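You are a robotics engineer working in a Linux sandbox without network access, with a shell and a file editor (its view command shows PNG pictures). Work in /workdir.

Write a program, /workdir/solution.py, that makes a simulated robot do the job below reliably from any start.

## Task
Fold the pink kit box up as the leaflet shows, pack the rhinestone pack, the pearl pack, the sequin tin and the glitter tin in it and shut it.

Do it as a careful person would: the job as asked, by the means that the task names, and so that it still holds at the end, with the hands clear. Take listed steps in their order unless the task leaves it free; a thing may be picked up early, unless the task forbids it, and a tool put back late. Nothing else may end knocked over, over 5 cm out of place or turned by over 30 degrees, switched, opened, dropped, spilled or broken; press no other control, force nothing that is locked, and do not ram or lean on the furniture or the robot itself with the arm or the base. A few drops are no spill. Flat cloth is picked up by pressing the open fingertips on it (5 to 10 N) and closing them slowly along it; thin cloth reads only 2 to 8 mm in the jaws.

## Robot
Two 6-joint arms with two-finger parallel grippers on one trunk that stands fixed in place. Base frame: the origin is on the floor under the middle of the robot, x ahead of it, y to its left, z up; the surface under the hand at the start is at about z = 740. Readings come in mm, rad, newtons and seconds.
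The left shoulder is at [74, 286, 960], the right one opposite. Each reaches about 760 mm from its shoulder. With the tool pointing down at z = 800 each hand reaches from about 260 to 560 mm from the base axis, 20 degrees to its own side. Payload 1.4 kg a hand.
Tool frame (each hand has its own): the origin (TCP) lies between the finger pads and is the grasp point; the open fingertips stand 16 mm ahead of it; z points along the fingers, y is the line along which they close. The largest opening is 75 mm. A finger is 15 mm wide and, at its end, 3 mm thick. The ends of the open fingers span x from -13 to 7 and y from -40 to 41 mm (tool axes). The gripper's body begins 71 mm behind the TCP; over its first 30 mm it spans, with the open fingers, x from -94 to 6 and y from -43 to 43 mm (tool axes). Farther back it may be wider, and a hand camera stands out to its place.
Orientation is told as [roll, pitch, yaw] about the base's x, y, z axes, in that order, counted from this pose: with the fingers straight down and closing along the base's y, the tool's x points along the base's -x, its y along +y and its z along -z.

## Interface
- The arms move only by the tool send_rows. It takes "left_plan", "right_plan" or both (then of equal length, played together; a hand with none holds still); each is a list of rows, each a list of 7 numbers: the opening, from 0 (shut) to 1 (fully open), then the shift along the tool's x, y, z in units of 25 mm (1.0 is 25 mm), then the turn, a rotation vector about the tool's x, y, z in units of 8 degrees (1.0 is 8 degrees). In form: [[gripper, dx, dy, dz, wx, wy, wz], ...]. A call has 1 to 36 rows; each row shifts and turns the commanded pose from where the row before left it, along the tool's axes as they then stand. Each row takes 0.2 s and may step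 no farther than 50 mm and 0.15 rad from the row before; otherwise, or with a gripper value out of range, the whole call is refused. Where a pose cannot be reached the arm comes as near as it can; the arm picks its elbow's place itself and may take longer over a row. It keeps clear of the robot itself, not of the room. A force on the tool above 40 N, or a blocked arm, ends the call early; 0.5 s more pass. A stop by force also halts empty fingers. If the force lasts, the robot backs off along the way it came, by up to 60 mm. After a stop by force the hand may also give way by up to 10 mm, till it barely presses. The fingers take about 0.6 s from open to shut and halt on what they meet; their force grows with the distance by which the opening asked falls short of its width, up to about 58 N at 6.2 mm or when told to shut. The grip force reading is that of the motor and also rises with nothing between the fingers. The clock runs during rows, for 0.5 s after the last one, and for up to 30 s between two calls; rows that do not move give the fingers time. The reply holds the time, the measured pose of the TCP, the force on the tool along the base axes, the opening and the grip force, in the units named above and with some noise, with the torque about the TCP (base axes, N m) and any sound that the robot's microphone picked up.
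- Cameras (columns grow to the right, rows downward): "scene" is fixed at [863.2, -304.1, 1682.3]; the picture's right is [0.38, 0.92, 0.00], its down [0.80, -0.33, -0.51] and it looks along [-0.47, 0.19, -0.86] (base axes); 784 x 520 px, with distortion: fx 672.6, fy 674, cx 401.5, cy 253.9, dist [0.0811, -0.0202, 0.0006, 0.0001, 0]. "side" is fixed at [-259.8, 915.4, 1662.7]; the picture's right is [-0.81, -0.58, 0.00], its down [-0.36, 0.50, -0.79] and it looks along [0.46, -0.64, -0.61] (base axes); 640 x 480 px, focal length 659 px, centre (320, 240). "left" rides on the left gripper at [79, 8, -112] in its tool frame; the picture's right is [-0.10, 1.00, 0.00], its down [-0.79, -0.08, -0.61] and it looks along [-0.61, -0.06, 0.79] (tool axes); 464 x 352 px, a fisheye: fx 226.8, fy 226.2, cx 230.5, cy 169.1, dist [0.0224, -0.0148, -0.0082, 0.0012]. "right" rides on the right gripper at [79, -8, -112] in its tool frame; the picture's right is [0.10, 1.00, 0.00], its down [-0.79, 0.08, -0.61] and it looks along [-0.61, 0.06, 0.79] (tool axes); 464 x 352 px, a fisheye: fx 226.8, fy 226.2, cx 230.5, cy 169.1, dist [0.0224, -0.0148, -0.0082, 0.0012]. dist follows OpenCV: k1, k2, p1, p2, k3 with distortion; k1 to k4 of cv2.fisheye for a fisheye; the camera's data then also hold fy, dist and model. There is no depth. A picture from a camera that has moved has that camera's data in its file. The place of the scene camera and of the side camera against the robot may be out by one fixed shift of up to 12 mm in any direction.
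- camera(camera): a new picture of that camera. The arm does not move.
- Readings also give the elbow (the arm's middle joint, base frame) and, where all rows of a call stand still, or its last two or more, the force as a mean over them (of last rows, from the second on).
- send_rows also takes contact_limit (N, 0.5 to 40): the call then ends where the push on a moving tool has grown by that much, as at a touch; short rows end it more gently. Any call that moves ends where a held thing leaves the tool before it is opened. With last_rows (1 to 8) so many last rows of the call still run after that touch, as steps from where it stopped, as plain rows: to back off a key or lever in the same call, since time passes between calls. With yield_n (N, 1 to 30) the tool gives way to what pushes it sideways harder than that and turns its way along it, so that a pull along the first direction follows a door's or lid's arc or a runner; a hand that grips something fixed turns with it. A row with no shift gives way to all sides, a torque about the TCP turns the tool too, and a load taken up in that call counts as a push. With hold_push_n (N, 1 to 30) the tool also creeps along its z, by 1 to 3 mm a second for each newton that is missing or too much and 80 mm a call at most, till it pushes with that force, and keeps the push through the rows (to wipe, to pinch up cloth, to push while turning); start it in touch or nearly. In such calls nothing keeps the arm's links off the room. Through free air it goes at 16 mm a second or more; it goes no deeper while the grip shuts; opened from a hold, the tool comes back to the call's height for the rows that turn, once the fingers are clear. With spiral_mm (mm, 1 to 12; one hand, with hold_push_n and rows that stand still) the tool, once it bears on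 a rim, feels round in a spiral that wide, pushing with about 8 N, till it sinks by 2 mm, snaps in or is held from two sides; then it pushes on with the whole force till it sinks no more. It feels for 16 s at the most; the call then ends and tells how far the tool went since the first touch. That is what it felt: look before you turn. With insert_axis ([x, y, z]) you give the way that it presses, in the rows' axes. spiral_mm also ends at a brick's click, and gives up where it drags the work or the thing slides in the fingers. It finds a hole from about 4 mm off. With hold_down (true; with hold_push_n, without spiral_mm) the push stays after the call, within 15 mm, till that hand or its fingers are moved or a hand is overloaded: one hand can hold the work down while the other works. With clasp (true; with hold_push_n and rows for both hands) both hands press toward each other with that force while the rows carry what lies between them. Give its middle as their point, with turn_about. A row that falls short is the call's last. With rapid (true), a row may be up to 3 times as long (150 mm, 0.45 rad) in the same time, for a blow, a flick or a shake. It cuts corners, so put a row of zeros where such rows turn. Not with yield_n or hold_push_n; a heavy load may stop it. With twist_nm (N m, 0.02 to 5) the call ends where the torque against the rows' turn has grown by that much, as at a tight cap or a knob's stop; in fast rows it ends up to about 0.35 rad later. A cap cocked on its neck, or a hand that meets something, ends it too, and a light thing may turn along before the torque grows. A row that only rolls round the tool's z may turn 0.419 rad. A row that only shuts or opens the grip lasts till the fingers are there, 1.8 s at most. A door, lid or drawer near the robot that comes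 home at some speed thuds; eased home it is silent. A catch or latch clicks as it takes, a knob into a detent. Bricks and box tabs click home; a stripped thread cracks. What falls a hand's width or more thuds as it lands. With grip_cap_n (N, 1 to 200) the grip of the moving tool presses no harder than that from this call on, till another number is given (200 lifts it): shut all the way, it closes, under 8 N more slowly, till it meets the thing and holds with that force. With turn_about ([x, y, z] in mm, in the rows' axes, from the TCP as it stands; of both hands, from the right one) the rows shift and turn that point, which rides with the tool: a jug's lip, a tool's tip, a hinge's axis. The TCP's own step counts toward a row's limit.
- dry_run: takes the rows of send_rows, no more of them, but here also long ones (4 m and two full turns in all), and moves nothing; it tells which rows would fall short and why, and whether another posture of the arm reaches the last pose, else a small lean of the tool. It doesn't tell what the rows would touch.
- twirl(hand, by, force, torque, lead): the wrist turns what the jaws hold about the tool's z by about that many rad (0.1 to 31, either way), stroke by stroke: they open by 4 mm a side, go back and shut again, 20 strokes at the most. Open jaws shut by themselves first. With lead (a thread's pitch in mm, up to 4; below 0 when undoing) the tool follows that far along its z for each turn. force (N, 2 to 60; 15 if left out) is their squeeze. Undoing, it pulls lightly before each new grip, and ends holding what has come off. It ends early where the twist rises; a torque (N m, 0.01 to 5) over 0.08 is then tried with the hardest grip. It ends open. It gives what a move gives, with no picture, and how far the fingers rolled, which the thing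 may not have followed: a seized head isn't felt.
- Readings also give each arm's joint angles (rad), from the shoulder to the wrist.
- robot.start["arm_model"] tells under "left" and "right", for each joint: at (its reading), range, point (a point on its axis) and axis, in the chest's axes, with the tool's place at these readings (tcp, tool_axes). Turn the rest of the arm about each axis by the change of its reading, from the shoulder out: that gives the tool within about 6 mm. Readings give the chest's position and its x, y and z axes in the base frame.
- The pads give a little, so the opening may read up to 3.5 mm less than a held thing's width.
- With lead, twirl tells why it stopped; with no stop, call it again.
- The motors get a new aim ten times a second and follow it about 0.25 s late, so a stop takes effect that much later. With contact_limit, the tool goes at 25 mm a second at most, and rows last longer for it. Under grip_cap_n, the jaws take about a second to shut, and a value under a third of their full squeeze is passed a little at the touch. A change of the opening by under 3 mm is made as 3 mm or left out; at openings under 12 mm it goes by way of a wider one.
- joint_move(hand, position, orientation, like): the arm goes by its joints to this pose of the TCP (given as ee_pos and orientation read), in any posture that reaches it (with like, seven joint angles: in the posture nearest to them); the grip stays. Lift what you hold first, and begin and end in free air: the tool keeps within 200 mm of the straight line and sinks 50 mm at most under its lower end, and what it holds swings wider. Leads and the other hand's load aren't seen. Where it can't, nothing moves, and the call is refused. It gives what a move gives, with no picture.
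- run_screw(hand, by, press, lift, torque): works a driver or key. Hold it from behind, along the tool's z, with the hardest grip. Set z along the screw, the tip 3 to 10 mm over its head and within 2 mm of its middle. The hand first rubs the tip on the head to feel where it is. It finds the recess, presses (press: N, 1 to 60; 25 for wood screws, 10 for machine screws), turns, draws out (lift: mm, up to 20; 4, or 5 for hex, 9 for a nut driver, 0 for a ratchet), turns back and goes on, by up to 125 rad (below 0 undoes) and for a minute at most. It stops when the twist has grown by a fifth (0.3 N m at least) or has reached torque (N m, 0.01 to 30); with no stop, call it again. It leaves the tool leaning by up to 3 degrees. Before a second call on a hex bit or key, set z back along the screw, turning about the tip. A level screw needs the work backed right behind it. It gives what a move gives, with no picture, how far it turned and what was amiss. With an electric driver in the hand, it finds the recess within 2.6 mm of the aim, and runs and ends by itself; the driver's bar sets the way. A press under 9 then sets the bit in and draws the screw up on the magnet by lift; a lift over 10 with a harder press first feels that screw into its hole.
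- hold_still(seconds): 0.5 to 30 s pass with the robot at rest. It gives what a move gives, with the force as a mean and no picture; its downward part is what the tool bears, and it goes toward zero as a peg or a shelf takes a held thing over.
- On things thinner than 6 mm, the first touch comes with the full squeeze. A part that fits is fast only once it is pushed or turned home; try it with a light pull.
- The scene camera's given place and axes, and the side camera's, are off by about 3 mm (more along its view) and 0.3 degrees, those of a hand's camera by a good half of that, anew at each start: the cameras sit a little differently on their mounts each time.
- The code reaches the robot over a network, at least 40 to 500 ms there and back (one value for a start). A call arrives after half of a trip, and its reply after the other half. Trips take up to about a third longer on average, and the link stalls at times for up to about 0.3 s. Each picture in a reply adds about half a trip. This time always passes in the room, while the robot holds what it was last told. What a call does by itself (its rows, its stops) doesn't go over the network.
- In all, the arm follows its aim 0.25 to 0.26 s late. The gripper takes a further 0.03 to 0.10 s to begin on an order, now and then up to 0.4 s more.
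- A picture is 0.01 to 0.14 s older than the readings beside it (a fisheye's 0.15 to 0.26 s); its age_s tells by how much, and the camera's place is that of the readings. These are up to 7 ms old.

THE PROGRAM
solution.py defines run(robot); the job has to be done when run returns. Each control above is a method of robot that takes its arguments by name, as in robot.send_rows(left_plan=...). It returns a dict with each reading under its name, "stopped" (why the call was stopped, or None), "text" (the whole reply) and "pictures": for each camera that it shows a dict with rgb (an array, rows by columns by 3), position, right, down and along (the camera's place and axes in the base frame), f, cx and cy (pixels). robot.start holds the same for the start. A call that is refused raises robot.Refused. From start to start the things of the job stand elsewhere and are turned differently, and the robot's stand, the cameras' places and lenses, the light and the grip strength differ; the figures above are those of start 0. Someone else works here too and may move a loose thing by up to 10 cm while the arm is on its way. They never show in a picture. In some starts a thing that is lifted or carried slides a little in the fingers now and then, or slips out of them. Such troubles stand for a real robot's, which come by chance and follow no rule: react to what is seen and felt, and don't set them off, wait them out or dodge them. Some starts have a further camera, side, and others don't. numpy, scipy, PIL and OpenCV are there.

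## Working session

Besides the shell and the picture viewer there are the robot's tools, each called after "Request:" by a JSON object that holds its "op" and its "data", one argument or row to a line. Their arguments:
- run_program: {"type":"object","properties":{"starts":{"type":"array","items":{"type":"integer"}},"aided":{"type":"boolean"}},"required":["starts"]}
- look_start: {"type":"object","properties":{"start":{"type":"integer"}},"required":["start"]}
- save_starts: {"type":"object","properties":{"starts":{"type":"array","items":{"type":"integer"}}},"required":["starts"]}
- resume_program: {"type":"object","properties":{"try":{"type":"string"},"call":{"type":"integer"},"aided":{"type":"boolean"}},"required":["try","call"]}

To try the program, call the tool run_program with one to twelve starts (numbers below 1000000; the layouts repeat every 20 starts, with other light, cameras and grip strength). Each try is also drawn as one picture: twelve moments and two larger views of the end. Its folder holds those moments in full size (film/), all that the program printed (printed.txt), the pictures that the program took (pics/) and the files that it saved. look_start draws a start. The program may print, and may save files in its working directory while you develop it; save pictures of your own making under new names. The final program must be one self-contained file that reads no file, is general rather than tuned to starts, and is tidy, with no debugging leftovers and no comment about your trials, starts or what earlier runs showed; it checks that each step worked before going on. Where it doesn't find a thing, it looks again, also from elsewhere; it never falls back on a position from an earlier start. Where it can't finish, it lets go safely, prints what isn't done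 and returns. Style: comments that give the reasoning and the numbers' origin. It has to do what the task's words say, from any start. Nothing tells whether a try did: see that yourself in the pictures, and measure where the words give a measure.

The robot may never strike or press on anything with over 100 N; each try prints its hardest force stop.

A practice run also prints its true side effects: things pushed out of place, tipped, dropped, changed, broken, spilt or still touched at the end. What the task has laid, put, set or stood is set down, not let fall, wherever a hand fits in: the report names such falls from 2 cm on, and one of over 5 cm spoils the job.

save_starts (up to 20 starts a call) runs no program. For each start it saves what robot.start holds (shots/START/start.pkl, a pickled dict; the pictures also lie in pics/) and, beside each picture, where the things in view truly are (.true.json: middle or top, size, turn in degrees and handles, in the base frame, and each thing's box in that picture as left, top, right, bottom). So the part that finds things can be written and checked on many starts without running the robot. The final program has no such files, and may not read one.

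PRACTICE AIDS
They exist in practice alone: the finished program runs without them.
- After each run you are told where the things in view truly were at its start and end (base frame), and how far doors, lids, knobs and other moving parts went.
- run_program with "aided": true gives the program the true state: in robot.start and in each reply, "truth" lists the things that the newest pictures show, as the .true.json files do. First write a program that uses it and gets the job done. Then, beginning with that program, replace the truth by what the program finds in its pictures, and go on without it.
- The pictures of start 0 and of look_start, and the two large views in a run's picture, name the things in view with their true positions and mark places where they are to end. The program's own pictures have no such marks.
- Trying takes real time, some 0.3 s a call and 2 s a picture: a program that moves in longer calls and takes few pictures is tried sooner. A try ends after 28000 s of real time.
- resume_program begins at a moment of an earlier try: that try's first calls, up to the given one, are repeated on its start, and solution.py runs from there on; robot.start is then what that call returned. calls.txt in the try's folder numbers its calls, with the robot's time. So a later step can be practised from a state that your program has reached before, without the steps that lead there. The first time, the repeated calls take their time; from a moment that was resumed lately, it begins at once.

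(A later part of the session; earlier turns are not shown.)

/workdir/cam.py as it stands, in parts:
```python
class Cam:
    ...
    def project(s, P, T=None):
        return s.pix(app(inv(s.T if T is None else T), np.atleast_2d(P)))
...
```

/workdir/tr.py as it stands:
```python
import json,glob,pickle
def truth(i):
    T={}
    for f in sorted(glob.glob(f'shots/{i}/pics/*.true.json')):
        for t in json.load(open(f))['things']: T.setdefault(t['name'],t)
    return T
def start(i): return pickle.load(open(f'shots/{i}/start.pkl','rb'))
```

View /workdir/v/a.png

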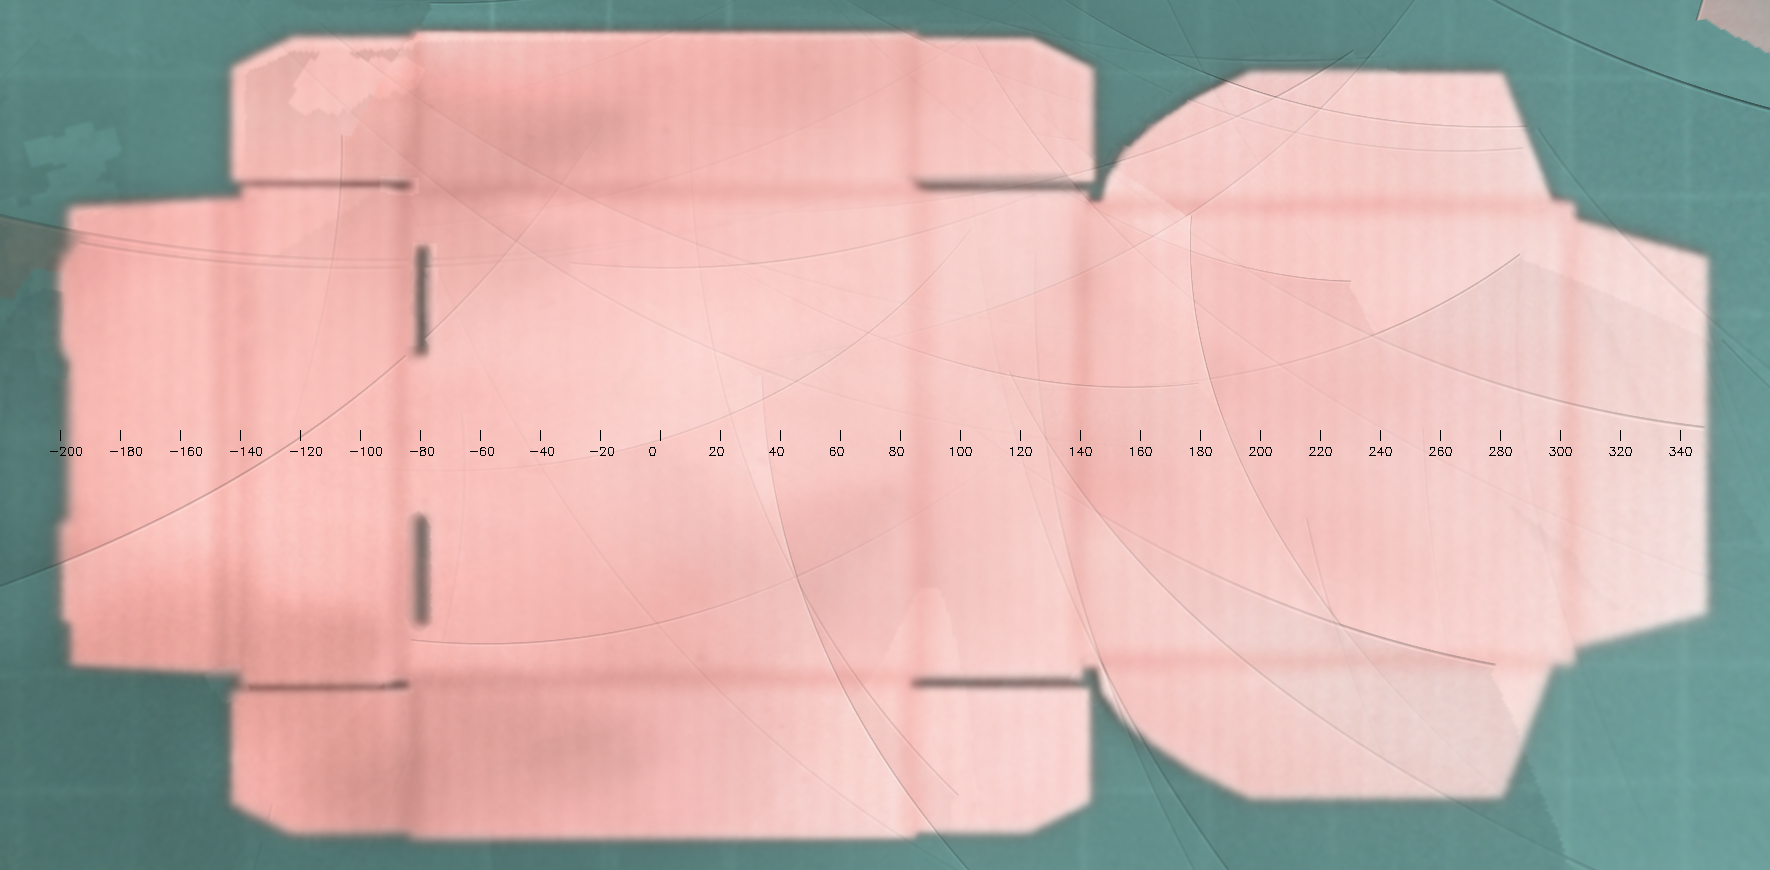

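```bash
cd /workdir
cat > arm.py <<'E'
JOINTS = [0, 1, 3, 4, 5, 6]
def unit(v):
    v = np.asarray(v, float); return v / np.linalg.norm(v)
def expm(w): return cv2.Rodrigues(np.asarray(w, float))[0]
def rot(axis, deg): return expm(unit(axis) * math.radians(deg))
def rotvec(R): return Rotation.from_matrix(R).as_rotvec()
def pose(R, p):
    T = np.eye(4); T[:3, :3] = R; T[:3, 3] = p; return T
def shift(p): return pose(np.eye(3), p)
def inv(T): return pose(T[:3, :3].T, -T[:3, :3].T @ T[:3, 3])
def app(T, p): return np.asarray(p, float) @ T[:3, :3].T + T[:3, 3]
def twist(x): return pose(expm(x[3:]), x[:3])
def square(M):
    U, _, V = np.linalg.svd(M); return U @ V
def aim(z, x):
    z = unit(z); x = unit(np.asarray(x, float) - np.dot(x, z) * z)
    return np.column_stack([x, np.cross(z, x), z])
def between(A, B, t):
    return pose(A[:3, :3] @ expm(rotvec(A[:3, :3].T @ B[:3, :3]) * t), A[:3, 3] + (B[:3, 3] - A[:3, 3]) * t)
def gap(A, B):
    return np.linalg.norm(A[:3, 3] - B[:3, 3]), np.linalg.norm(rotvec(A[:3, :3].T @ B[:3, :3]))
X, Y, Z = np.eye(3)
DOWN = np.diag([-1.0, 1.0, -1.0])

class Failed(Exception):
    pass

class Arm:
    def __init__(self, start, hand):
        m = start['arm_model'][hand]
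        chest = pose(square(np.array(start['chest axes']).T), start['chest position'])
        self.hand = hand
        self.q0 = np.array(m['at'])[JOINTS]
        self.limits = np.array(m['range'])[JOINTS]
        self.points = app(chest, np.array(m['point'])[JOINTS])
        self.axes = np.array([unit(chest[:3, :3] @ a) for a in np.array(m['axis'])[JOINTS]])
        self.home = chest @ pose(square(np.array(m['tool_axes']).T), m['tcp'])
        self.set_errors(np.zeros(24))
        self.friction = np.array([5, 13, 11, 13, 10, 9]) / 1000
        self.grip = 1.0
        self.way = np.zeros(6)
        self.read(start)
        self.rebase()

    def set_errors(self, e):
        self.errors = e
        self.base_error, self.tool_error = twist(e[12:18]), twist(e[18:24])

    def read(self, reply):
        h = self.hand
        self.q = np.array(reply[h + '_joint angles'])[JOINTS]
        self.read_pose = pose(Rotation.from_euler('xyz', reply[h + '_orientation']).as_matrix() @ DOWN, reply[h + '_ee_pos'])
        self.width = reply[h + '_width']
        self.force = np.array(reply[h + '_force'])

    def rebase(self):
        self.q_cmd = self.q.copy(); self.q_goal = self.q.copy()
        self.command = self.chain(self.q)[0]
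        self.way = np.zeros(6)

    def chain(self, q):
        T = np.eye(4); links = []
        for i in range(6):
            R = expm(self.axes[i] * (q[i] - self.q0[i]))
            T = T @ pose(R, self.points[i] - R @ self.points[i]); links.append(T)
        return T @ self.home, links

    def true_chain(self, q):
        e = self.errors
        T, links = self.chain(q + e[:6] + e[6:12] * (q - self.q0))
        return self.base_error @ T @ self.tool_error, [self.base_error @ L for L in links]

    def fk(self, q): return self.true_chain(q)[0]

    @property
    def pose(self): return self.fk(self.q)
    @property
    def goal(self): return self.fk(self.q_goal)

    def jac(self, q):
        T, links = self.true_chain(q)
        A = np.array([L[:3, :3] @ a for L, a in zip(links, self.axes)])
        P = np.array([app(L, p) for L, p in zip(links, self.points)])
        return T, np.vstack([np.cross(A, T[:3, 3] - P).T, A.T])

    def ik(self, G, q=None, margin=0.06, steps=40):
        if q is None:
            d = G[:3, 3] - 150 * G[:3, 2] - self.points[0]
            q = np.array([math.atan2(d[1], d[0]) * self.axes[0][2], 0.5, 1.7, 0.7, 1.57, 0.0])
        W = np.array([1, 1, 1, 150, 150, 150.0])
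        for _ in range(steps):
            T, Jm = self.jac(q)
            e = np.r_[G[:3, 3] - T[:3, 3], cv2.Rodrigues(G[:3, :3] @ T[:3, :3].T)[0].ravel()] * W
            if np.linalg.norm(e) < 0.05: break
            Jm = Jm * W[:, None]
            dq = np.linalg.solve(Jm.T @ Jm + 30 * np.eye(6), Jm.T @ e)
            new = np.clip(q + dq * min(1, 0.5 / np.abs(dq).max()), self.limits[:, 0] + margin, self.limits[:, 1] - margin)
            if np.abs(new - q).max() < 1e-4: break
            q = new
        return q, np.linalg.norm(e)

    def line(self, poses, step, q=None):
        """Joint angles, one set a row, along straight lines through these poses."""
        q = self.q_goal if q is None else q
        A = self.fk(q); path = []
        for B in poses:
            d, a = gap(A, B)
            n = max(1, math.ceil(d / step - 0.05), math.ceil(a / min(0.1, step / 100)))
            for i in range(1, n + 1):
                q, miss = self.ik(between(A, B, i / n), q)
                if miss > 3: raise Failed(f'the {self.hand} arm cannot reach {B[:3, 3].round()} ({miss:.0f}, {q.round(2)})')
                path.append(q)
            A = B
        return path

    def swing(self, q1, step=35, q=None):
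        q = self.q_goal if q is None else q
        d, a = gap(self.fk(q), self.fk(q1))
        n = max(1, math.ceil(1.15 * d / step), math.ceil(a / 0.09), math.ceil(np.abs(q1 - q).max() / 0.1))
        return [q + (q1 - q) * i / n for i in range(1, n + 1)]

    def rows(self, path, grips):
        rows = []
        for q, g in zip(path, grips):
            dq = q - self.q_goal
            self.way = np.clip(self.way + dq / 0.002, -1, 1)
            self.q_goal = q
            self.q_cmd = np.clip(q + self.friction * self.way, self.limits[:, 0] + 0.03, self.limits[:, 1] - 0.03)
            T = self.chain(self.q_cmd)[0]
            d, a = gap(self.command, T)
            T = between(self.command, T, min(1, 49 / max(d, 1e-6), 0.147 / max(a, 1e-6)))
            D = inv(self.command) @ T; self.command = T
            rows.append([float(v) for v in np.r_[g, D[:3, 3] / 25, np.degrees(rotvec(D[:3, :3])) / 8]])
        return rows

class Cam:
    def __init__(s, p):
        s.rgb = p['rgb']; s.f = np.array([p['f'], p.get('fy', p['f'])]); s.c = np.array([p['cx'], p['cy']])
        s.fish = p.get('model') == 'fisheye'; s.d = np.array(p.get('dist', np.zeros(5)), float)
        s.T = pose(square(np.column_stack([p['right'], p['down'], p['along']])), p['position'])
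E
sed -n '/def pix/,$p' cam.py >> arm.py
cat > head.py <<'E'
import math

import cv2
import numpy as np
from scipy.ndimage import map_coordinates
from scipy.optimize import least_squares
from scipy.spatial.transform import Rotation

E
cat > flat.py <<'E'
HALF=[(0,-197),(25,-197),None,(29,-200),(61,-200),None,(64,-197),(76,-197),(79.7,-143),None,(84.5,-142.7),(122.3,-142.7),(132.7,-122.7),(132.7,-84),None,(134.4,-82),(134.4,84),None,(132.7,86),(132.7,124.7),(122.3,144.3),(86,144.3),None,(87.7,150),(96.3,156.7),(110,175),(121,196.7),(121,281.3),(79,297.3),None,(72.3,305.3),(59.3,349.3),(0,349.3)]
def outline(step=5):
    P=[];N=[]
    for s in(1,-1):
        for a,b in zip(HALF[:-1],HALF[1:]):
            if a is None or b is None: continue
            a=np.array(a,float);b=np.array(b,float);l=np.linalg.norm(b-a)
            if l<8: continue
            t=(b-a)/l
            for d in np.arange(3,l-2,step):
                p=a+t*d;P.append([s*p[0],p[1],1.5]);N.append([s*t[1],-t[0],0])
    return np.array(P),np.array(N)
def flat_fit(c,B,T=None,ranges=(22,12,6,3,2)):
    P0,N=outline();P0=app(B,P0);N=N@B[:3,:3].T;T=c.T.copy() if T is None else T
    im=cv2.GaussianBlur(c.rgb.astype('f4'),(0,0),0.7)
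    for rng in ranges:
        P=P0-np.outer(((T[:3,3]-P0)*N).sum(1)>0,[0,0,2.0])
        p=c.project(P,T);t=c.project(P+np.cross([0,0,1],N),T)-p;n=np.column_stack([t[:,1],-t[:,0]]);n/=np.linalg.norm(n,axis=1)[:,None]+1e-9
        n*=np.sign(((c.project(P+N,T)-p)*n).sum(1))[:,None]
        s=np.arange(-rng-3,rng+3.1,.5);Xs=p[:,None]+s[None,:,None]*n[:,None]
        pr=np.stack([map_coordinates(im[...,k],[Xs[...,1],Xs[...,0]],order=1) for k in range(3)],-1)
        g=pr[:,4:-8,0]-pr[:,8:-4,0];ins=pr[:,:-12];out=pr[:,12:]
        ok=(out[...,1]>out[...,0]+12)&(ins[...,0]>ins[...,1]-3)&(ins[...,0]>130)
        i=np.clip(np.argmax(g*ok,1),1,g.shape[1]-2);a=np.arange(len(i));good=(g*ok)[a,i]>25
        y0,y1,y2=g[a,i-1],g[a,i],g[a,i+1];d=s[6:-6][i]+np.clip(0.5*(y0-y2)/np.minimum(y0-2*y1+y2,-1e-3),-1,1)*.5
        q=(p+n*d[:,None])[good];nn=n[good];PP=P[good]
        if good.sum()<30: return None
        f=lambda x:np.r_[((c.project(PP,T@pose(expm(x[3:]/200),x[:3]))-q)*nn).sum(1),x*.03]
        r=least_squares(f,np.zeros(6),loss='cauchy',f_scale=max(.5,rng/6));T=T@pose(expm(r.x[3:]/200),r.x[:3])
    return dict(T=T,n=good.sum(),res=np.median(np.abs(r.fun)),P=PP,px=q,nn=nn,cam=c)
SIGMA=np.r_[np.full(6,.04),np.full(6,.012),np.full(3,15.),np.full(3,.015),np.full(3,1.5),np.full(3,.015)]
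def calibrate(arm,shots):
    def f(x):
        arm.set_errors(x*SIGMA);out=[x]
        for q,mount,s in shots:
            e=((s['cam'].project(s['P'],arm.fk(q)@mount)-s['px'])*s['nn']).sum(1);out.append(e*3/math.sqrt(len(e))/.5)
        return np.concatenate(out)
    r=least_squares(f,arm.errors/SIGMA,loss='soft_l1');f(r.x)
    return [(s['T']@inv(m))[:3,3]-arm.fk(q)[:3,3] for q,m,s in shots]
E
cat > dev.py <<'E'
import pickle
np.set_printoptions(precision=1,suppress=True,linewidth=200)
class Rig:
    def __init__(s,robot,start=None):
        s.robot=robot;st=start or robot.start;s.L=Arm(st,'left');s.R=Arm(st,'right');s.arms={'left':s.L,'right':s.R};s.log=[];s.r=robot.start
    def play(s,paths,grips={},**k):
        n=max(len(p) for p in paths.values())
        for a in paths: paths[a]=list(paths[a])+[paths[a][-1] if len(paths[a]) else a.q_goal]*(n-len(paths[a]))
        G={}
        for a in paths:
            g=grips.get(a,a.grip);G[a]=list(g)+[g[-1]]*(n-len(g)) if np.ndim(g) else [g]*n;a.grip=G[a][-1]
        for i in range(0,n,36):
            r=s.robot.send_rows(**{a.hand+'_plan':a.rows(p[i:i+36],G[a][i:i+36]) for a,p in paths.items()},**k);s.r=r
            for a in s.arms.values(): a.read(r)
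            bad=[x for x in r if 'out of reach' in x]
            if r['stopped'] or bad:
                print('STOP',r['stopped'],[(x,r[x]) for x in bad])
                for a in paths: a.rebase()
                break
        s.log.append(('move',{a.hand:(a.q.copy(),a.q_goal.copy(),a.q_cmd.copy(),a.way.copy(),a.force,a.width) for a in paths},r['clock']))
        return r
    def go(s,a,poses,step=30,g=None,**k):
        if isinstance(poses,np.ndarray): poses=[poses]
        return s.play({a:a.line(poses,step)},{} if g is None else {a:g},**k)
    def swing(s,a,G,g=None):
        q,e=a.ik(G)
        if e>1: raise Failed(f'no ik {G[:3,3]} {e} {q}')
        return s.play({a:a.swing(q)},{} if g is None else {a:g})
    def pic(s,c,tag=''):
        r=s.robot.camera(camera=c);s.truth={t['name'].replace('pink kit box','').strip():t for t in r.get('truth',[])}
        s.log.append(('pic',c,tag,r['pictures'][c],{h:(a.q.copy(),a.pose,a.width) for h,a in s.arms.items()},s.truth));return Cam(r['pictures'][c])
    def tell(s,tag,c='scene'):
        s.pic(c,tag);T=s.truth;b=T.get('')
        print(tag,(b['centre'],b['yaw'],b['tilt']) if b else None,{''.join(w[0] for w in k.split()):t['now'] for k,t in T.items() if 'now' in t and abs(t['now'])>=1})
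    def where(s,a,B):
        print('   ',a.hand[0],'tip',app(inv(B)@a.pose,[0,0,16]),'goal',app(inv(B)@a.goal,[0,0,16]),'F',a.force,'w',a.width)
    def save(s): pickle.dump(s.log,open('log.pkl','wb'))
def truth_box(T):
    t=[x for x in T if x['name']=='pink kit box'][0];return pose(rot(Z,t['yaw']),t['centre'][:2]+[750.5])
def cal_all(D,B):
    rng=np.random.default_rng(0)
    for a,o in((D.R,D.L),(D.L,D.R)):
        sg=1 if a is D.L else -1
        D.swing(o,pose(DOWN,[280,-sg*330,950]))
        shots=[];n=0
        while len(shots)<10 and n<500:
            n+=1;p=app(B,[rng.uniform(-130,130),rng.uniform(-150,200),rng.uniform(60,130)]);d=p-a.points[0];az=math.degrees(math.atan2(d[1],d[0]))
            G=pose(rot(Z,az)@rot(Y,rng.uniform(-45,5))@rot(X,rng.uniform(-25,25))@rot(Z,rng.uniform(-60,60))@DOWN,p)
            q,e=a.ik(G,margin=.15)
            if e>.5: continue
            D.play({a:a.swing(q)+[q]});c=D.pic(a.hand,'cal');mount=inv(a.chain(a.q)[0])@c.T
            f=flat_fit(c,B,a.pose@mount)
            if f and f['res']<.5 and f['n']>60: shots.append((a.q.copy(),mount,f));e=calibrate(a,shots)
        print(a.hand,np.array(e).T);print(repr(a.errors.round(5).tolist()))
E
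cat > e3.py <<'E'
def run(robot):
    D=Rig(robot);L,R=D.L,D.R
    try:
        B=truth_box(robot.start['truth']);cal_all(D,B)
        for g in(1,0):
          for yaw in(0,45,90)[::1 if g else -1]:
            D.swing(L,pose(rot(Z,-90)@rot(Y,-35)@DOWN,[370,70,880]))
            D.swing(R,pose(rot(Z,yaw)@DOWN,[370,-80,850]),g);D.go(R,R.goal);D.pic('left','grip');D.pic('right','own')
    finally: D.save()
E
cat > mk.sh <<'E'
#!/bin/bash
cat head.py arm.py flat.py dev.py > lib.py; cat lib.py "$@" > solution.py; python3 -m py_compile solution.py
E
chmod +x mk.sh; ./mk.sh e3.py; python3 -c "
from lib import *; from tr import *
s=start(10);L=Arm(s,'left');R=Arm(s,'right')
print(L.ik(pose(rot(Z,-90)@rot(Y,-35)@DOWN,[370,70,880])))
for y in(0,45,90):print(R.ik(pose(rot(Z,y)@DOWN,[370,-80,850])))"
```

```text
(array([ 0.5,  0.3,  1.9,  0.6,  1. , -1. ]), np.float64(0.0003483030529486641))
(array([0.6, 0.6, 1.5, 1. , 1.6, 0.6]), np.float64(0.002253238447032368))
(array([ 0.6,  0.7,  1.5,  1. ,  1.6, -0.2]), np.float64(0.032642439253753874))
(array([ 0.7,  0.6,  1.6,  1. ,  1.6, -0.9]), np.float64(0.044899601910730905))
```

Request:
{"op": "run_program", "data": {
  "starts": [10],
  "aided": true
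}}

```text
start 10: the program ran to its end; ended at 105 s after 72 calls; force stops 0; side effects: none; picture: runs/004_start10/film.png
truly, at the start (base frame, mm): pink kit box middle [385.0, 65.0, 750.0], turned -1.0 degrees; rhinestone pack middle [365.0, -179.0, 758.0], turned 112.0 degrees; pink kit box inside top [385.0, 67.0, 752.0], turned -1.0 degrees; pearl pack middle [265.0, -118.0, 758.0], turned -83.0 degrees; sequin tin middle [279.0, -210.0, 758.0], turned -78.0 degrees; glitter tin middle [260.0, -299.0, 758.0], turned 15.0 degrees; pink kit box left side middle [277.0, 67.0, 750.0], turned to -0.0 degrees (shut 90.0, open 0.0); pink kit box left front ear middle [275.0, -46.0, 750.0], turned to -0.0 degrees (shut 90.0, open 0.0); pink kit box front wall middle [383.0, -48.0, 750.0], turned to -0.0 degrees (shut 90.0, open 0.0); teal project board middle [385.0, 67.0, 744.0], turned -91.0 degrees; pink kit box wall top middle [383.0, -78.0, 750.0], turned to -0.0 degrees (shut 90.0, open 0.0); pink kit box left back ear middle [278.0, 179.0, 750.0], turned to 0.0 degrees (shut 90.0, open 0.0); pink kit box inner wall middle [382.0, -107.0, 750.0], turned to -0.0 degrees (shut 90.0, open 0.0); pink kit box back wall middle [386.0, 179.0, 750.0], turned to -0.0 degrees (shut 90.0, open 0.0); pink kit box right side middle [493.0, 64.0, 750.0], turned to -0.0 degrees (shut 90.0, open 0.0); pink kit box right front ear middle [491.0, -49.0, 750.0], turned to -0.0 degrees (shut 90.0, open 0.0)
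truly, at the end (base frame, mm): pink kit box middle [385.0, 65.0, 750.0], turned -1.0 degrees; rhinestone pack middle [365.0, -179.0, 758.0], turned 112.0 degrees; pink kit box inside top [385.0, 67.0, 752.0], turned -1.0 degrees; pearl pack middle [265.0, -118.0, 758.0], turned -83.0 degrees; sequin tin middle [279.0, -210.0, 758.0], turned -78.0 degrees; glitter tin middle [260.0, -299.0, 758.0], turned 15.0 degrees; pink kit box wall top middle [383.0, -78.0, 750.0], turned to -0.0 degrees (shut 90.0, open 0.0); pink kit box front wall middle [383.0, -48.0, 750.0], turned to -0.0 degrees (shut 90.0, open 0.0); pink kit box inner wall middle [382.0, -107.0, 750.0], turned to -0.0 degrees (shut 90.0, open 0.0); teal project board middle [385.0, 67.0, 744.0], turned -91.0 degrees; pink kit box left front ear middle [275.0, -46.0, 750.0], turned to -0.0 degrees (shut 90.0, open 0.0); pink kit box left side middle [277.0, 67.0, 750.0], turned to -0.0 degrees (shut 90.0, open 0.0); pink kit box right front ear middle [491.0, -49.0, 750.0], turned to -0.0 degrees (shut 90.0, open 0.0); pink kit box back wall middle [386.0, 179.0, 750.0], turned to -0.0 degrees (shut 90.0, open 0.0); pink kit box right side middle [493.0, 64.0, 750.0], turned to -0.0 degrees (shut 90.0, open 0.0); pink kit box left back ear middle [278.0, 179.0, 750.0], turned to 0.0 degrees (shut 90.0, open 0.0)
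truly, parts that move: pink kit box left side turns from 90 (shut) to 0 (open) degrees: -0 at the start, -0 to -0 on the way, -0 at the end; pink kit box left front ear turns from 90 (shut) to 0 (open) degrees: -0 at the start, -0 to -0 on the way, -0 at the end; pink kit box front wall turns from 90 (shut) to 0 (open) degrees: -0 at the start, -0 to -0 on the way, -0 at the end; pink kit box wall top turns from 90 (shut) to 0 (open) degrees: -0 at the start, -0 to -0 on the way, -0 at the end; pink kit box left back ear turns from 90 (shut) to 0 (open) degrees: 0 at the start, 0 to 0 on the way, 0 at the end; pink kit box inner wall turns from 90 (shut) to 0 (open) degrees: -0 at the start, -0 to -0 on the way, -0 at the end; pink kit box back wall turns from 90 (shut) to 0 (open) degrees: -0 at the start, -0 to -0 on the way, -0 at the end; pink kit box right side turns from 90 (shut) to 0 (open) degrees: -0 at the start, -0 to -0 on the way, -0 at the end
right [[   0.5   -0.6   -0.9   -3.3   -4.     1.6   -1.3   -0.5   -3.5 -173.9]
 [   0.6    6.6    2.     3.2   -0.6    1.1   -0.1    0.5    2.2 -147.8]
 [   0.2   -1.3   -2.1    3.2    5.8   -0.9   -1.    -0.8   -1.5 -213.7]]
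[-0.03383, 0.01527, 0.0013, 0.11349, -0.0587, -0.06032, 0.0039, -0.01757, -0.0394, -0.05125, 0.01039, -0.00321, 12.57292, -10.41811, 1.7018, -0.00823, 0.02347, -0.00124, 3.58448, -0.94982, 1.07928, 0.00956, -0.00811, -0.00101]
left [[ 1.  -2.7 -0.1 -3.2  0.3 -0.7 -0.8  1.7 -0.9 -0. ]
 [ 0.2 -1.4  0.8 -0.9  0.1 -2.6 -2.  -1.9 -1.6  1.9]
 [ 0.2  3.   0.5  2.4 -0.3  1.3 -0.6 -1.3  0.3  0.6]]
[0.00638, 0.01359, 0.01829, 0.0104, 0.00462, -0.04726, 0.00725, -0.00857, -0.0069, -0.00574, -0.00343, -0.0046, 22.06179, -2.64139, -0.62679, -0.00513, -0.01264, -0.00503, 1.10618, 0.77681, -3.05531, -0.00529, -0.00248, 0.00126]
STOP None [('right hand out of reach, approached as far as the arm can', 'row 6 (row 6: the arm would meet the other arm; short by 1.0 mm and 0.087 rad)')]
STOP None [('right hand out of reach, approached as far as the arm can', 'row 1 (row 1: the arm would meet the other arm; short by 4.0 mm and 0.087 rad)')]
```

```bash
cd /workdir; python3 -c "
from lib import *
L=pickle.load(open('runs/004_start10/log.pkl','rb'))
P=[x for x in L if x[0]=='pic']
g=[x[3]['rgb'] for x in P if x[2]=='grip']
cv2.imwrite('v/a.png',cv2.resize(np.vstack([np.hstack(g[:3]),np.hstack(g[3:])]),None,fx=1.2,fy=1.2)[...,::-1])
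for x in L:
    if x[0]=='move':
        for h,(q,qg,qc,w,F,wd) in x[1].items(): print(h[0],((q-qg)*1000).round(0),w.round(0))
" | head -26 | awk 'NR%2==0'
```

```text
r [ 1. -3.  5. -2. -0.  7.] [ 1.  1.  1. -1. -1. -1.]
r [ 3.  7. -3.  3. -0.  6.] [ 1.  1.  1. -1.  1. -1.]
r [  0.   2. -11.  10.  -6.   0.] [ 1.  1. -1.  1.  1. -1.]
r [ 5.  7.  3. 12. -8.  9.] [-1. -1.  1.  1.  1.  1.]
r [-12.   4.  -2.  11.  14.   8.] [ 1.  1. -1. -1. -1. -1.]
r [ 2. -1.  7. 29. -7. -1.] [-1. -1.  1.  1. -1.  1.]
l [ -1.  -2.   4. -21.   1.   2.] [-1.  1. -1. -1.  1.  1.]
l [-1.  0.  3. -7.  1.  1.] [-1.  1. -1. -1. -1.  1.]
l [-1. -2.  5. -3. -3. -7.] [-1.  1. -1.  1. -1. -1.]
l [-3. -1. -4.  1. -2. -2.] [-1.  1. -1. -1.  1.  1.]
l [ 7.  3. -9.  6.  6. -4.] [ 1.  1. -1.  1.  1. -1.]
r [  0.   7. -14.   3.   2.   4.] [ 1.  1. -1. -1.  1.  1.]
l [  1.   4.   7. -11.   5.   2.] [-1. -1.  1. -1. -1. -1.]
```

View /workdir/v/a.png

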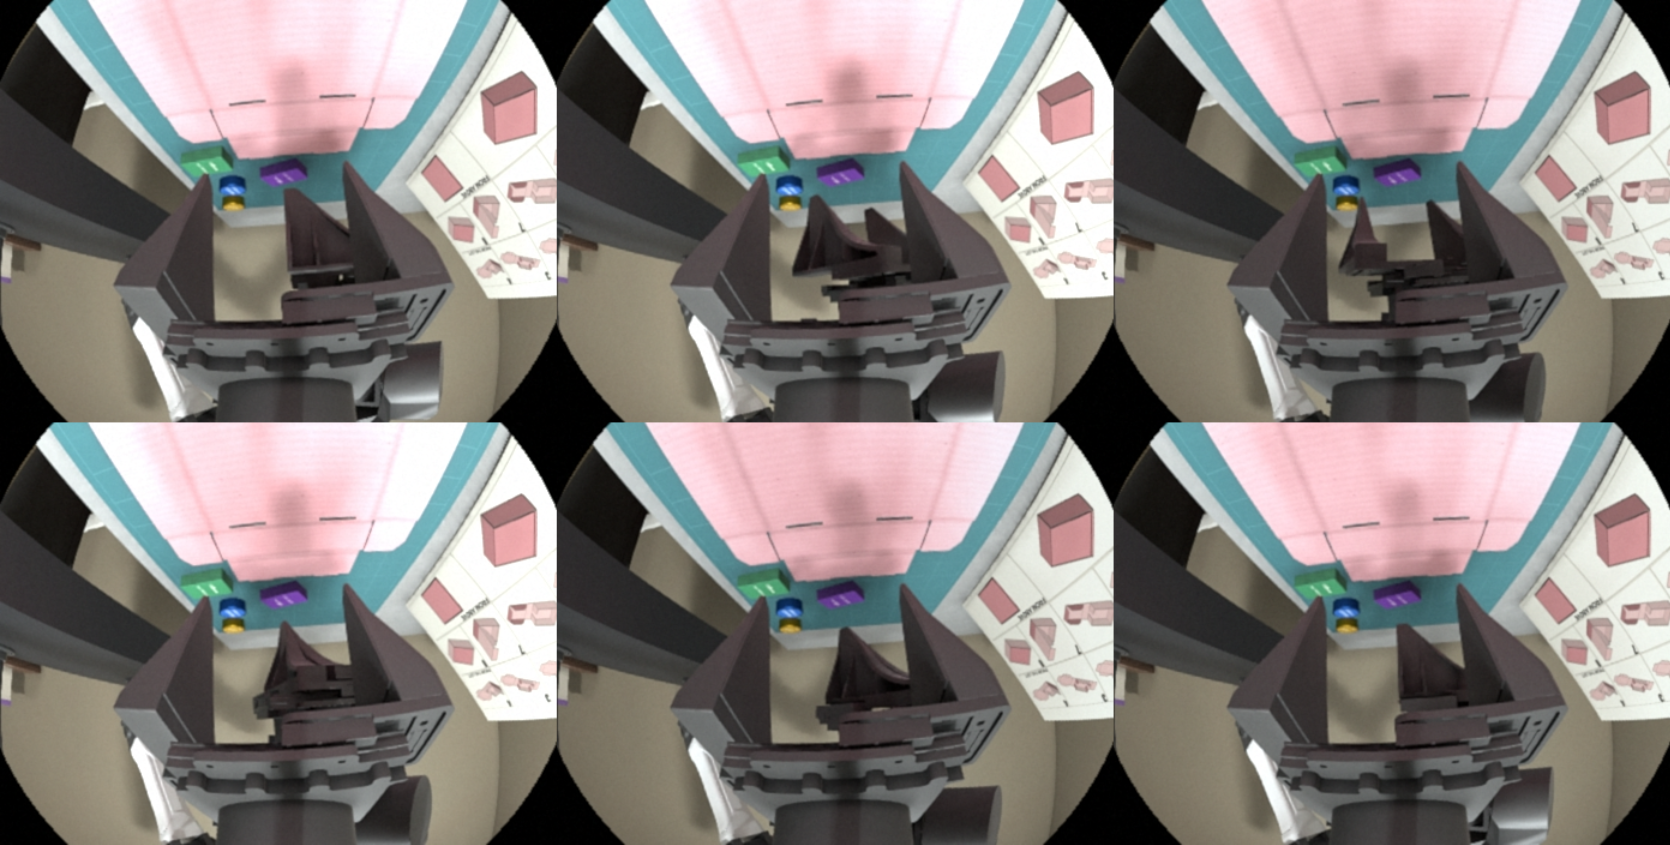

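```bash
cd /workdir; python3 - <<'E'
s=open('dev.py').read()
s=s.replace("if f and f['res']<.5 and f['n']>60:","if f and f['res']<.5 and f['n']>60 and gap(f['T'],c.T)[0]<45:")
s+='''
def tip_at(R,p,t=(0,0,16)): return pose(R,np.asarray(p,float)-R@np.asarray(t,float))
def ori(az,lean=0,side=0,roll=0): return rot(Z,az)@rot(Y,-lean)@rot(X,side)@rot(Z,roll)@DOWN
'''
open('dev.py','w').write(s)
E
cat > e4.py <<'E'
def run(robot):
    D=Rig(robot);L,R=D.L,D.R
    try:
        B=truth_box(robot.start['truth']);cal_all(D,B)
        Rl=ori(-60,10);D.swing(L,pose(Rl,np.array([450,10,830])-Rl@[60,0,60]))
        for g,roll in((1,90),(0,90),(0,45),(0,0),(1,0)):
            D.swing(R,pose(ori(35,85,0,roll),[470,30,835]),g);D.go(R,R.goal);D.pic('left','grip')
        D.swing(R,pose(DOWN,[330,-200,900]),0)
        D.swing(L,pose(DOWN,[330,200,900]),0)
        print('MARK',len(D.log))
    finally: D.save()
E
./mk.sh e4.py; python3 -c "
from lib import *; from tr import *
s=start(10);L=Arm(s,'left');R=Arm(s,'right')
Rl=ori(-60,10);G=pose(Rl,np.array([450,10,830])-Rl@[60,0,60]);print(L.ik(G),G[:3,3])
for y in(0,45,90):print(R.ik(pose(ori(35,85,0,y),[470,30,835])))"
```

```text
(array([ 0.7,  1. ,  0.7,  1.2,  1.5, -0.4]), np.float64(17.15012475959695)) [474.3 -32.1 899.5]
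(array([ 0.7,  0.8,  2.2, -1.4,  1.7,  0. ]), np.float64(0.024152673627251944))
(array([ 0.8,  0.9,  2.2, -1.4,  1.8, -0.8]), np.float64(4.2508669171208835e-05))
(array([ 0.8,  1. ,  2.2, -1.5,  1.8, -1.6]), np.float64(10.320099348463577))
```

```bash
cd /workdir; sed -i 's/Rl=ori(-60,10);D.swing(L,pose(Rl,np.array(\[450,10,830\])-Rl@\[60,0,60\]))/Rl=ori(-70,20);D.swing(L,pose(Rl,np.array([410,-20,845])-Rl@[50,0,65]))/; s/ori(35,85,0,roll),\[470,30,835\]/ori(38,75,0,roll),[435,0,835]/' e4.py; ./mk.sh e4.py;  python3 -c "
from lib import *; from tr import *
s=start(10);L=Arm(s,'left');R=Arm(s,'right')
Rl=ori(-70,20);G=pose(Rl,np.array([410,-20,845])-Rl@[50,0,65]);print(L.ik(G),G[:3,3])
for y in(0,45,90):print(R.ik(pose(ori(38,75,0,y),[435,0,835])))"
```

```text
(array([ 0.8,  0.8,  0.9,  1.1,  1.4, -0.4]), np.float64(0.0018196926050695187)) [418.5 -43.3 923.2]
(array([ 0.7,  0.6,  2.4, -1.2,  1.6,  0. ]), np.float64(7.986107497519587e-05))
(array([ 0.8,  0.7,  2.4, -1.2,  1.7, -0.8]), np.float64(0.00016071809347447172))
(array([ 0.8,  0.8,  2.4, -1.4,  1.7, -1.5]), np.float64(0.040106043295206416))
```

Request:
{"op": "run_program", "data": {
  "starts": [10],
  "aided": true
}}

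```text
start 10: the program crashed; ended at 108 s after 57 calls; force stops 0; side effects: none; picture: runs/005_start10/film.png
truly, at the start (base frame, mm): pink kit box middle [385.0, 65.0, 750.0], turned -1.0 degrees; rhinestone pack middle [365.0, -179.0, 758.0], turned 112.0 degrees; pink kit box inside top [385.0, 67.0, 752.0], turned -1.0 degrees; pearl pack middle [265.0, -118.0, 758.0], turned -83.0 degrees; sequin tin middle [279.0, -210.0, 758.0], turned -78.0 degrees; glitter tin middle [260.0, -299.0, 758.0], turned 15.0 degrees; pink kit box left side middle [277.0, 67.0, 750.0], turned to -0.0 degrees (shut 90.0, open 0.0); pink kit box left front ear middle [275.0, -46.0, 750.0], turned to -0.0 degrees (shut 90.0, open 0.0); pink kit box front wall middle [383.0, -48.0, 750.0], turned to -0.0 degrees (shut 90.0, open 0.0); teal project board middle [385.0, 67.0, 744.0], turned -91.0 degrees; pink kit box wall top middle [383.0, -78.0, 750.0], turned to -0.0 degrees (shut 90.0, open 0.0); pink kit box left back ear middle [278.0, 179.0, 750.0], turned to 0.0 degrees (shut 90.0, open 0.0); pink kit box inner wall middle [382.0, -107.0, 750.0], turned to -0.0 degrees (shut 90.0, open 0.0); pink kit box back wall middle [386.0, 179.0, 750.0], turned to -0.0 degrees (shut 90.0, open 0.0); pink kit box right side middle [493.0, 64.0, 750.0], turned to -0.0 degrees (shut 90.0, open 0.0); pink kit box right front ear middle [491.0, -49.0, 750.0], turned to -0.0 degrees (shut 90.0, open 0.0)
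truly, at the end (base frame, mm): pink kit box middle [385.0, 65.0, 750.0], turned -1.0 degrees; rhinestone pack middle [365.0, -179.0, 758.0], turned 112.0 degrees; pink kit box inside top [385.0, 67.0, 752.0], turned -1.0 degrees; pearl pack middle [265.0, -118.0, 758.0], turned -83.0 degrees; sequin tin middle [279.0, -210.0, 758.0], turned -78.0 degrees; glitter tin middle [260.0, -299.0, 758.0], turned 15.0 degrees; pink kit box front wall middle [383.0, -48.0, 750.0], turned to -0.0 degrees (shut 90.0, open 0.0); pink kit box wall top middle [383.0, -78.0, 750.0], turned to -0.0 degrees (shut 90.0, open 0.0); pink kit box inner wall middle [382.0, -107.0, 750.0], turned to -0.0 degrees (shut 90.0, open 0.0); pink kit box right front ear middle [491.0, -49.0, 750.0], turned to -0.0 degrees (shut 90.0, open 0.0); teal project board middle [385.0, 67.0, 744.0], turned -91.0 degrees; pink kit box right side middle [493.0, 64.0, 750.0], turned to -0.0 degrees (shut 90.0, open 0.0); pink kit box left front ear middle [275.0, -46.0, 750.0], turned to -0.0 degrees (shut 90.0, open 0.0); pink kit box left side middle [277.0, 67.0, 750.0], turned to -0.0 degrees (shut 90.0, open 0.0); pink kit box back wall middle [386.0, 179.0, 750.0], turned to -0.0 degrees (shut 90.0, open 0.0); kit box leaflet middle [689.0, -82.0, 873.0], turned -86.0 degrees
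truly, parts that move: pink kit box left side turns from 90 (shut) to 0 (open) degrees: -0 at the start, -0 to -0 on the way, -0 at the end; pink kit box left front ear turns from 90 (shut) to 0 (open) degrees: -0 at the start, -0 to -0 on the way, -0 at the end; pink kit box front wall turns from 90 (shut) to 0 (open) degrees: -0 at the start, -0 to -0 on the way, -0 at the end; pink kit box wall top turns from 90 (shut) to 0 (open) degrees: -0 at the start, -0 to -0 on the way, -0 at the end; pink kit box left back ear turns from 90 (shut) to 0 (open) degrees: 0 at the start, 0 to 0 on the way, 0 at the end; pink kit box inner wall turns from 90 (shut) to 0 (open) degrees: -0 at the start, -0 to -0 on the way, -0 at the end; pink kit box back wall turns from 90 (shut) to 0 (open) degrees: -0 at the start, -0 to -0 on the way, -0 at the end; pink kit box right side turns from 90 (shut) to 0 (open) degrees: -0 at the start, -0 to -0 on the way, -0 at the end
STOP stopped in row 11 (right hand): the arm was blocked; the commanded pose is now the measured one []
right [[-0.1 -0.3 -1.9 -0.8 -0.8  0.9 -1.   0.1  2.1 -0.1]
 [-1.5  0.4 -1.1 -1.5  1.5  0.3  0.2  0.2  1.   0.6]
 [-0.1 -1.6 -1.6 -0.1  0.1  0.1  1.   0.2  1.3  1.1]]
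[-0.00238, 0.03108, 0.00746, 0.14786, -0.0409, -0.02673, -0.01557, -0.01399, -0.01827, -0.00473, -0.00996, -0.0089, 40.86584, -3.88825, -1.98739, 0.00316, -0.00237, 0.00376, 3.35995, 0.29107, -1.22108, -0.00498, 0.00155, -0.00465]
left [[-0.   1.6 -0.9  1.4 -1.3  0.5 -0.1  0.5 -0.8  0.6]
 [-0.4 -0.1  0.8  0.9  0.2  1.   0.4  0.1 -2.  -1.6]
 [-0.1  1.1  0.5 -0.3  3.2 -0.1 -0.2  0.2  0.2  0. ]]
[-0.00337, 0.00593, -0.01404, 0.0396, 0.0044, -0.04182, -0.01419, -0.00034, -0.00431, -0.01951, -0.01337, 0.00313, 23.10173, 3.8599, -10.32853, 0.00241, -0.01979, -0.00308, -0.99864, 0.96145, 0.42716, 0.00076, -0.00327, 0.0005]
Traceback (most recent call last):
  File "solution.py", line 273, in run
    D.swing(R,pose(ori(38,75,0,roll),[435,0,835]),g);D.go(R,R.goal);D.pic('left','grip')
    ~~~~~~~^^^^^^^^^^^^^^^^^^^^^^^^^^^^^^^^^^^^^^^^^
  File "solution.py", line 236, in swing
    if e>1: raise Failed(f'no ik {G[:3,3]} {e} {q}')
            ^^^^^^^^^^^^^^^^^^^^^^^^^^^^^^^^^^^^^^^^
<run_path>.Failed: no ik [435.   0. 835.] 30.107114428682586 [ 0.9  0.7  2.5 -1.5  1.9 -1.5]
```

```bash
cd /workdir; python3 -c "
from lib import *;from tr import *
np.set_printoptions(precision=2)
L=pickle.load(open('runs/005_start10/log.pkl','rb'));R=Arm(start(10),'right')
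for x in L[:34]:
    if x[0]=='move':
        for h,(q,qg,qc,w,F,wd) in x[1].items(): print(h[0],x[2],q,R.fk(q)[:3,3],F,'STOP' if not w.any() else '')
" | grep -B2 -A1 STOP; ls runs/005_start10/film
```

```text
r 30.9 [ 0.97  0.55  1.77  0.41  1.84 -0.14] [345.31  28.34 832.24] [0.6 0.4 0.8] 
r 34.6 [ 1.25  0.87  1.24  0.14  1.59 -0.78] [287.91 287.16 881.15] [ 0.1 -4.7  0. ] 
r 38.0 [ 0.81  1.09  0.47  0.94  1.62 -0.48] [502.57 119.09 928.41] [-6.7 -6.1 -0.2] STOP
r 42.1 [ 1.09  0.57  1.82 -0.15  1.36  1.01] [246.37 208.92 880.19] [3.  3.1 0. ] 
00_0s.png
01_8s.png
02_20s.png
03_27s.png
04_42s.png
05_48s.png
06_61s.png
07_67s.png
08_81s.png
09_90s.png
10_105s.png
11_108s.png
```

```bash
cd /workdir; python3 - <<'E'
s=open('dev.py').read()
s=s.replace("s.log=[];s.r=robot.start","s.log=[];s.r=robot.start;s.calls=0")
s=s.replace("**k);s.r=r\n","**k);s.r=r;s.calls+=1\n")
s=s.replace("r=s.robot.camera(camera=c);","r=s.robot.camera(camera=c);s.calls+=1;")
s=s.replace("    def save(s):","""    def mark(s,name,**extra):
        pickle.dump(dict(calls=s.calls,arms={h:a.__dict__ for h,a in s.arms.items()},extra=extra),open(f'ck_{name}.pkl','wb'));print('MARK',name,s.calls)
    def save(s):""")
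s=s.replace("def truth_box","""def resume(robot):
    import base64
    c=pickle.loads(base64.b64decode(CK));D=Rig.__new__(Rig);D.robot=robot;D.log=[];D.calls=c['calls'];D.arms={};D.r=robot.start
    for h,d in c['arms'].items(): a=Arm.__new__(Arm);a.__dict__=d;D.arms[h]=a
    D.L,D.R=D.arms['left'],D.arms['right'];return D,c['extra']
def truth_box""")
s=s.replace("D.swing(o,pose(DOWN,[280,-sg*330,950]))","D.swing(o,pose(ori(-sg*40),[280,-sg*480,950]))")
s=s.replace("rng.uniform(-150,200)","rng.uniform(-150,200 if sg>0 else 100)")
s=s.replace("print(a.hand,np.array(e).T);print(repr(a.errors.round(5).tolist()))","print(a.hand,'cal rms',np.sqrt((np.array(e)**2).mean(0)))")
open('dev.py','w').write(s)
E
cat > mk.sh <<'E'
#!/bin/bash
# usage: mk.sh exp.py [checkpoint.pkl]
cat head.py arm.py flat.py dev.py > lib.py; cat lib.py $1 > solution.py
[ -n "$2" ] && echo "CK='$(base64 -w0 $2)'" >> solution.py
python3 -m py_compile solution.py
E
cat > e4.py <<'E'
def run(robot):
    D=Rig(robot);L,R=D.L,D.R
    try:
        B=truth_box(robot.start['truth']);cal_all(D,B)
        Rl=ori(-70,20);D.swing(L,pose(Rl,np.array([410,-20,845])-Rl@[50,0,75]))
        D.swing(R,pose(ori(30,40),[420,-150,850]))
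        for g,roll in((1,75),(0,75),(0,40),(0,0),(1,0)):
            D.swing(R,pose(ori(33,62,0,roll),[440,-15,825]),g);D.go(R,R.goal);D.pic('left','grip')
        D.swing(R,pose(DOWN,[330,-200,900]),0)
        D.swing(L,pose(DOWN,[330,200,900]),0)
        D.mark('cal',B=B)
    finally: D.save()
E
./mk.sh e4.py
```

```text
(no output)
```

Request:
{"op": "run_program", "data": {
  "starts": [10],
  "aided": true
}}

```text
start 10: the program ran to its end; ended at 117 s after 71 calls; force stops 0; side effects: none; picture: runs/006_start10/film.png
truly, at the start (base frame, mm): pink kit box middle [385.0, 65.0, 750.0], turned -1.0 degrees; rhinestone pack middle [365.0, -179.0, 758.0], turned 112.0 degrees; pink kit box inside top [385.0, 67.0, 752.0], turned -1.0 degrees; pearl pack middle [265.0, -118.0, 758.0], turned -83.0 degrees; sequin tin middle [279.0, -210.0, 758.0], turned -78.0 degrees; glitter tin middle [260.0, -299.0, 758.0], turned 15.0 degrees; pink kit box left side middle [277.0, 67.0, 750.0], turned to -0.0 degrees (shut 90.0, open 0.0); pink kit box left front ear middle [275.0, -46.0, 750.0], turned to -0.0 degrees (shut 90.0, open 0.0); pink kit box front wall middle [383.0, -48.0, 750.0], turned to -0.0 degrees (shut 90.0, open 0.0); teal project board middle [385.0, 67.0, 744.0], turned -91.0 degrees; pink kit box wall top middle [383.0, -78.0, 750.0], turned to -0.0 degrees (shut 90.0, open 0.0); pink kit box left back ear middle [278.0, 179.0, 750.0], turned to 0.0 degrees (shut 90.0, open 0.0); pink kit box inner wall middle [382.0, -107.0, 750.0], turned to -0.0 degrees (shut 90.0, open 0.0); pink kit box back wall middle [386.0, 179.0, 750.0], turned to -0.0 degrees (shut 90.0, open 0.0); pink kit box right side middle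 [493.0, 64.0, 750.0], turned to -0.0 degrees (shut 90.0, open 0.0); pink kit box right front ear middle [491.0, -49.0, 750.0], turned to -0.0 degrees (shut 90.0, open 0.0)
truly, at the end (base frame, mm): pink kit box middle [385.0, 65.0, 750.0], turned -1.0 degrees; rhinestone pack middle [365.0, -179.0, 758.0], turned 112.0 degrees; pink kit box inside top [385.0, 67.0, 752.0], turned -1.0 degrees; pearl pack middle [265.0, -118.0, 758.0], turned -83.0 degrees; sequin tin middle [279.0, -210.0, 758.0], turned -78.0 degrees; glitter tin middle [260.0, -299.0, 758.0], turned 15.0 degrees; pink kit box inner wall middle [382.0, -107.0, 750.0], turned to -0.0 degrees (shut 90.0, open 0.0); pink kit box wall top middle [383.0, -78.0, 750.0], turned to -0.0 degrees (shut 90.0, open 0.0); pink kit box front wall middle [383.0, -48.0, 750.0], turned to -0.0 degrees (shut 90.0, open 0.0); pink kit box right front ear middle [491.0, -49.0, 750.0], turned to -0.0 degrees (shut 90.0, open 0.0); pink kit box left back ear middle [278.0, 179.0, 750.0], turned to 0.0 degrees (shut 90.0, open 0.0); pink kit box back wall middle [386.0, 179.0, 750.0], turned to -0.0 degrees (shut 90.0, open 0.0); pink kit box left lid wing middle [290.0, 291.0, 750.0], turned to 0.0 degrees (shut 90.0, open 0.0); pink kit box lid middle [388.0, 287.0, 750.0], turned to 0.0 degrees (shut 90.0, open 0.0); pink kit box left front ear middle [275.0, -46.0, 750.0], turned to -0.0 degrees (shut 90.0, open 0.0); pink kit box left side middle [277.0, 67.0, 750.0], turned to -0.0 degrees (shut 90.0, open 0.0)
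truly, parts that move: pink kit box left side turns from 90 (shut) to 0 (open) degrees: -0 at the start, -0 to -0 on the way, -0 at the end; pink kit box left front ear turns from 90 (shut) to 0 (open) degrees: -0 at the start, -0 to -0 on the way, -0 at the end; pink kit box front wall turns from 90 (shut) to 0 (open) degrees: -0 at the start, -0 to -0 on the way, -0 at the end; pink kit box wall top turns from 90 (shut) to 0 (open) degrees: -0 at the start, -0 to -0 on the way, -0 at the end; pink kit box left back ear turns from 90 (shut) to 0 (open) degrees: 0 at the start, 0 to 0 on the way, 0 at the end; pink kit box inner wall turns from 90 (shut) to 0 (open) degrees: -0 at the start, -0 to -0 on the way, -0 at the end; pink kit box back wall turns from 90 (shut) to 0 (open) degrees: -0 at the start, -0 to -0 on the way, -0 at the end; pink kit box right side turns from 90 (shut) to 0 (open) degrees: -0 at the start, -0 to -0 on the way, -0 at the end
right cal rms [1.2 2.4 1.8]
left cal rms [1.6 1.2 1.8]
STOP None [('right hand out of reach, approached as far as the arm can', 'row 2 (row 2: the arm would meet the other arm; short by 5.0 mm and 0.052 rad)')]
STOP None [('right hand out of reach, approached as far as the arm can', 'row 1 (row 1: the arm would meet the other arm; short by 11.0 mm and 0.105 rad)')]
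STOP None [('right hand out of reach, approached as far as the arm can', 'row 1 (row 1: the arm would meet the other arm; short by 21.0 mm and 0.105 rad)')]
STOP None [('right hand out of reach, approached as far as the arm can', 'row 1 (row 1: the arm would meet the other arm; short by 22.0 mm and 0.07 rad)')]
STOP None [('right hand out of reach, approached as far as the arm can', 'row 1 (row 1: the arm would meet the other arm; short by 23.0 mm and 0.07 rad)')]
STOP None [('right hand out of reach, approached as far as the arm can', 'row 1 (row 1: the arm would meet the other arm; short by 6.0 mm and 0.087 rad)')]
MARK cal 71
```

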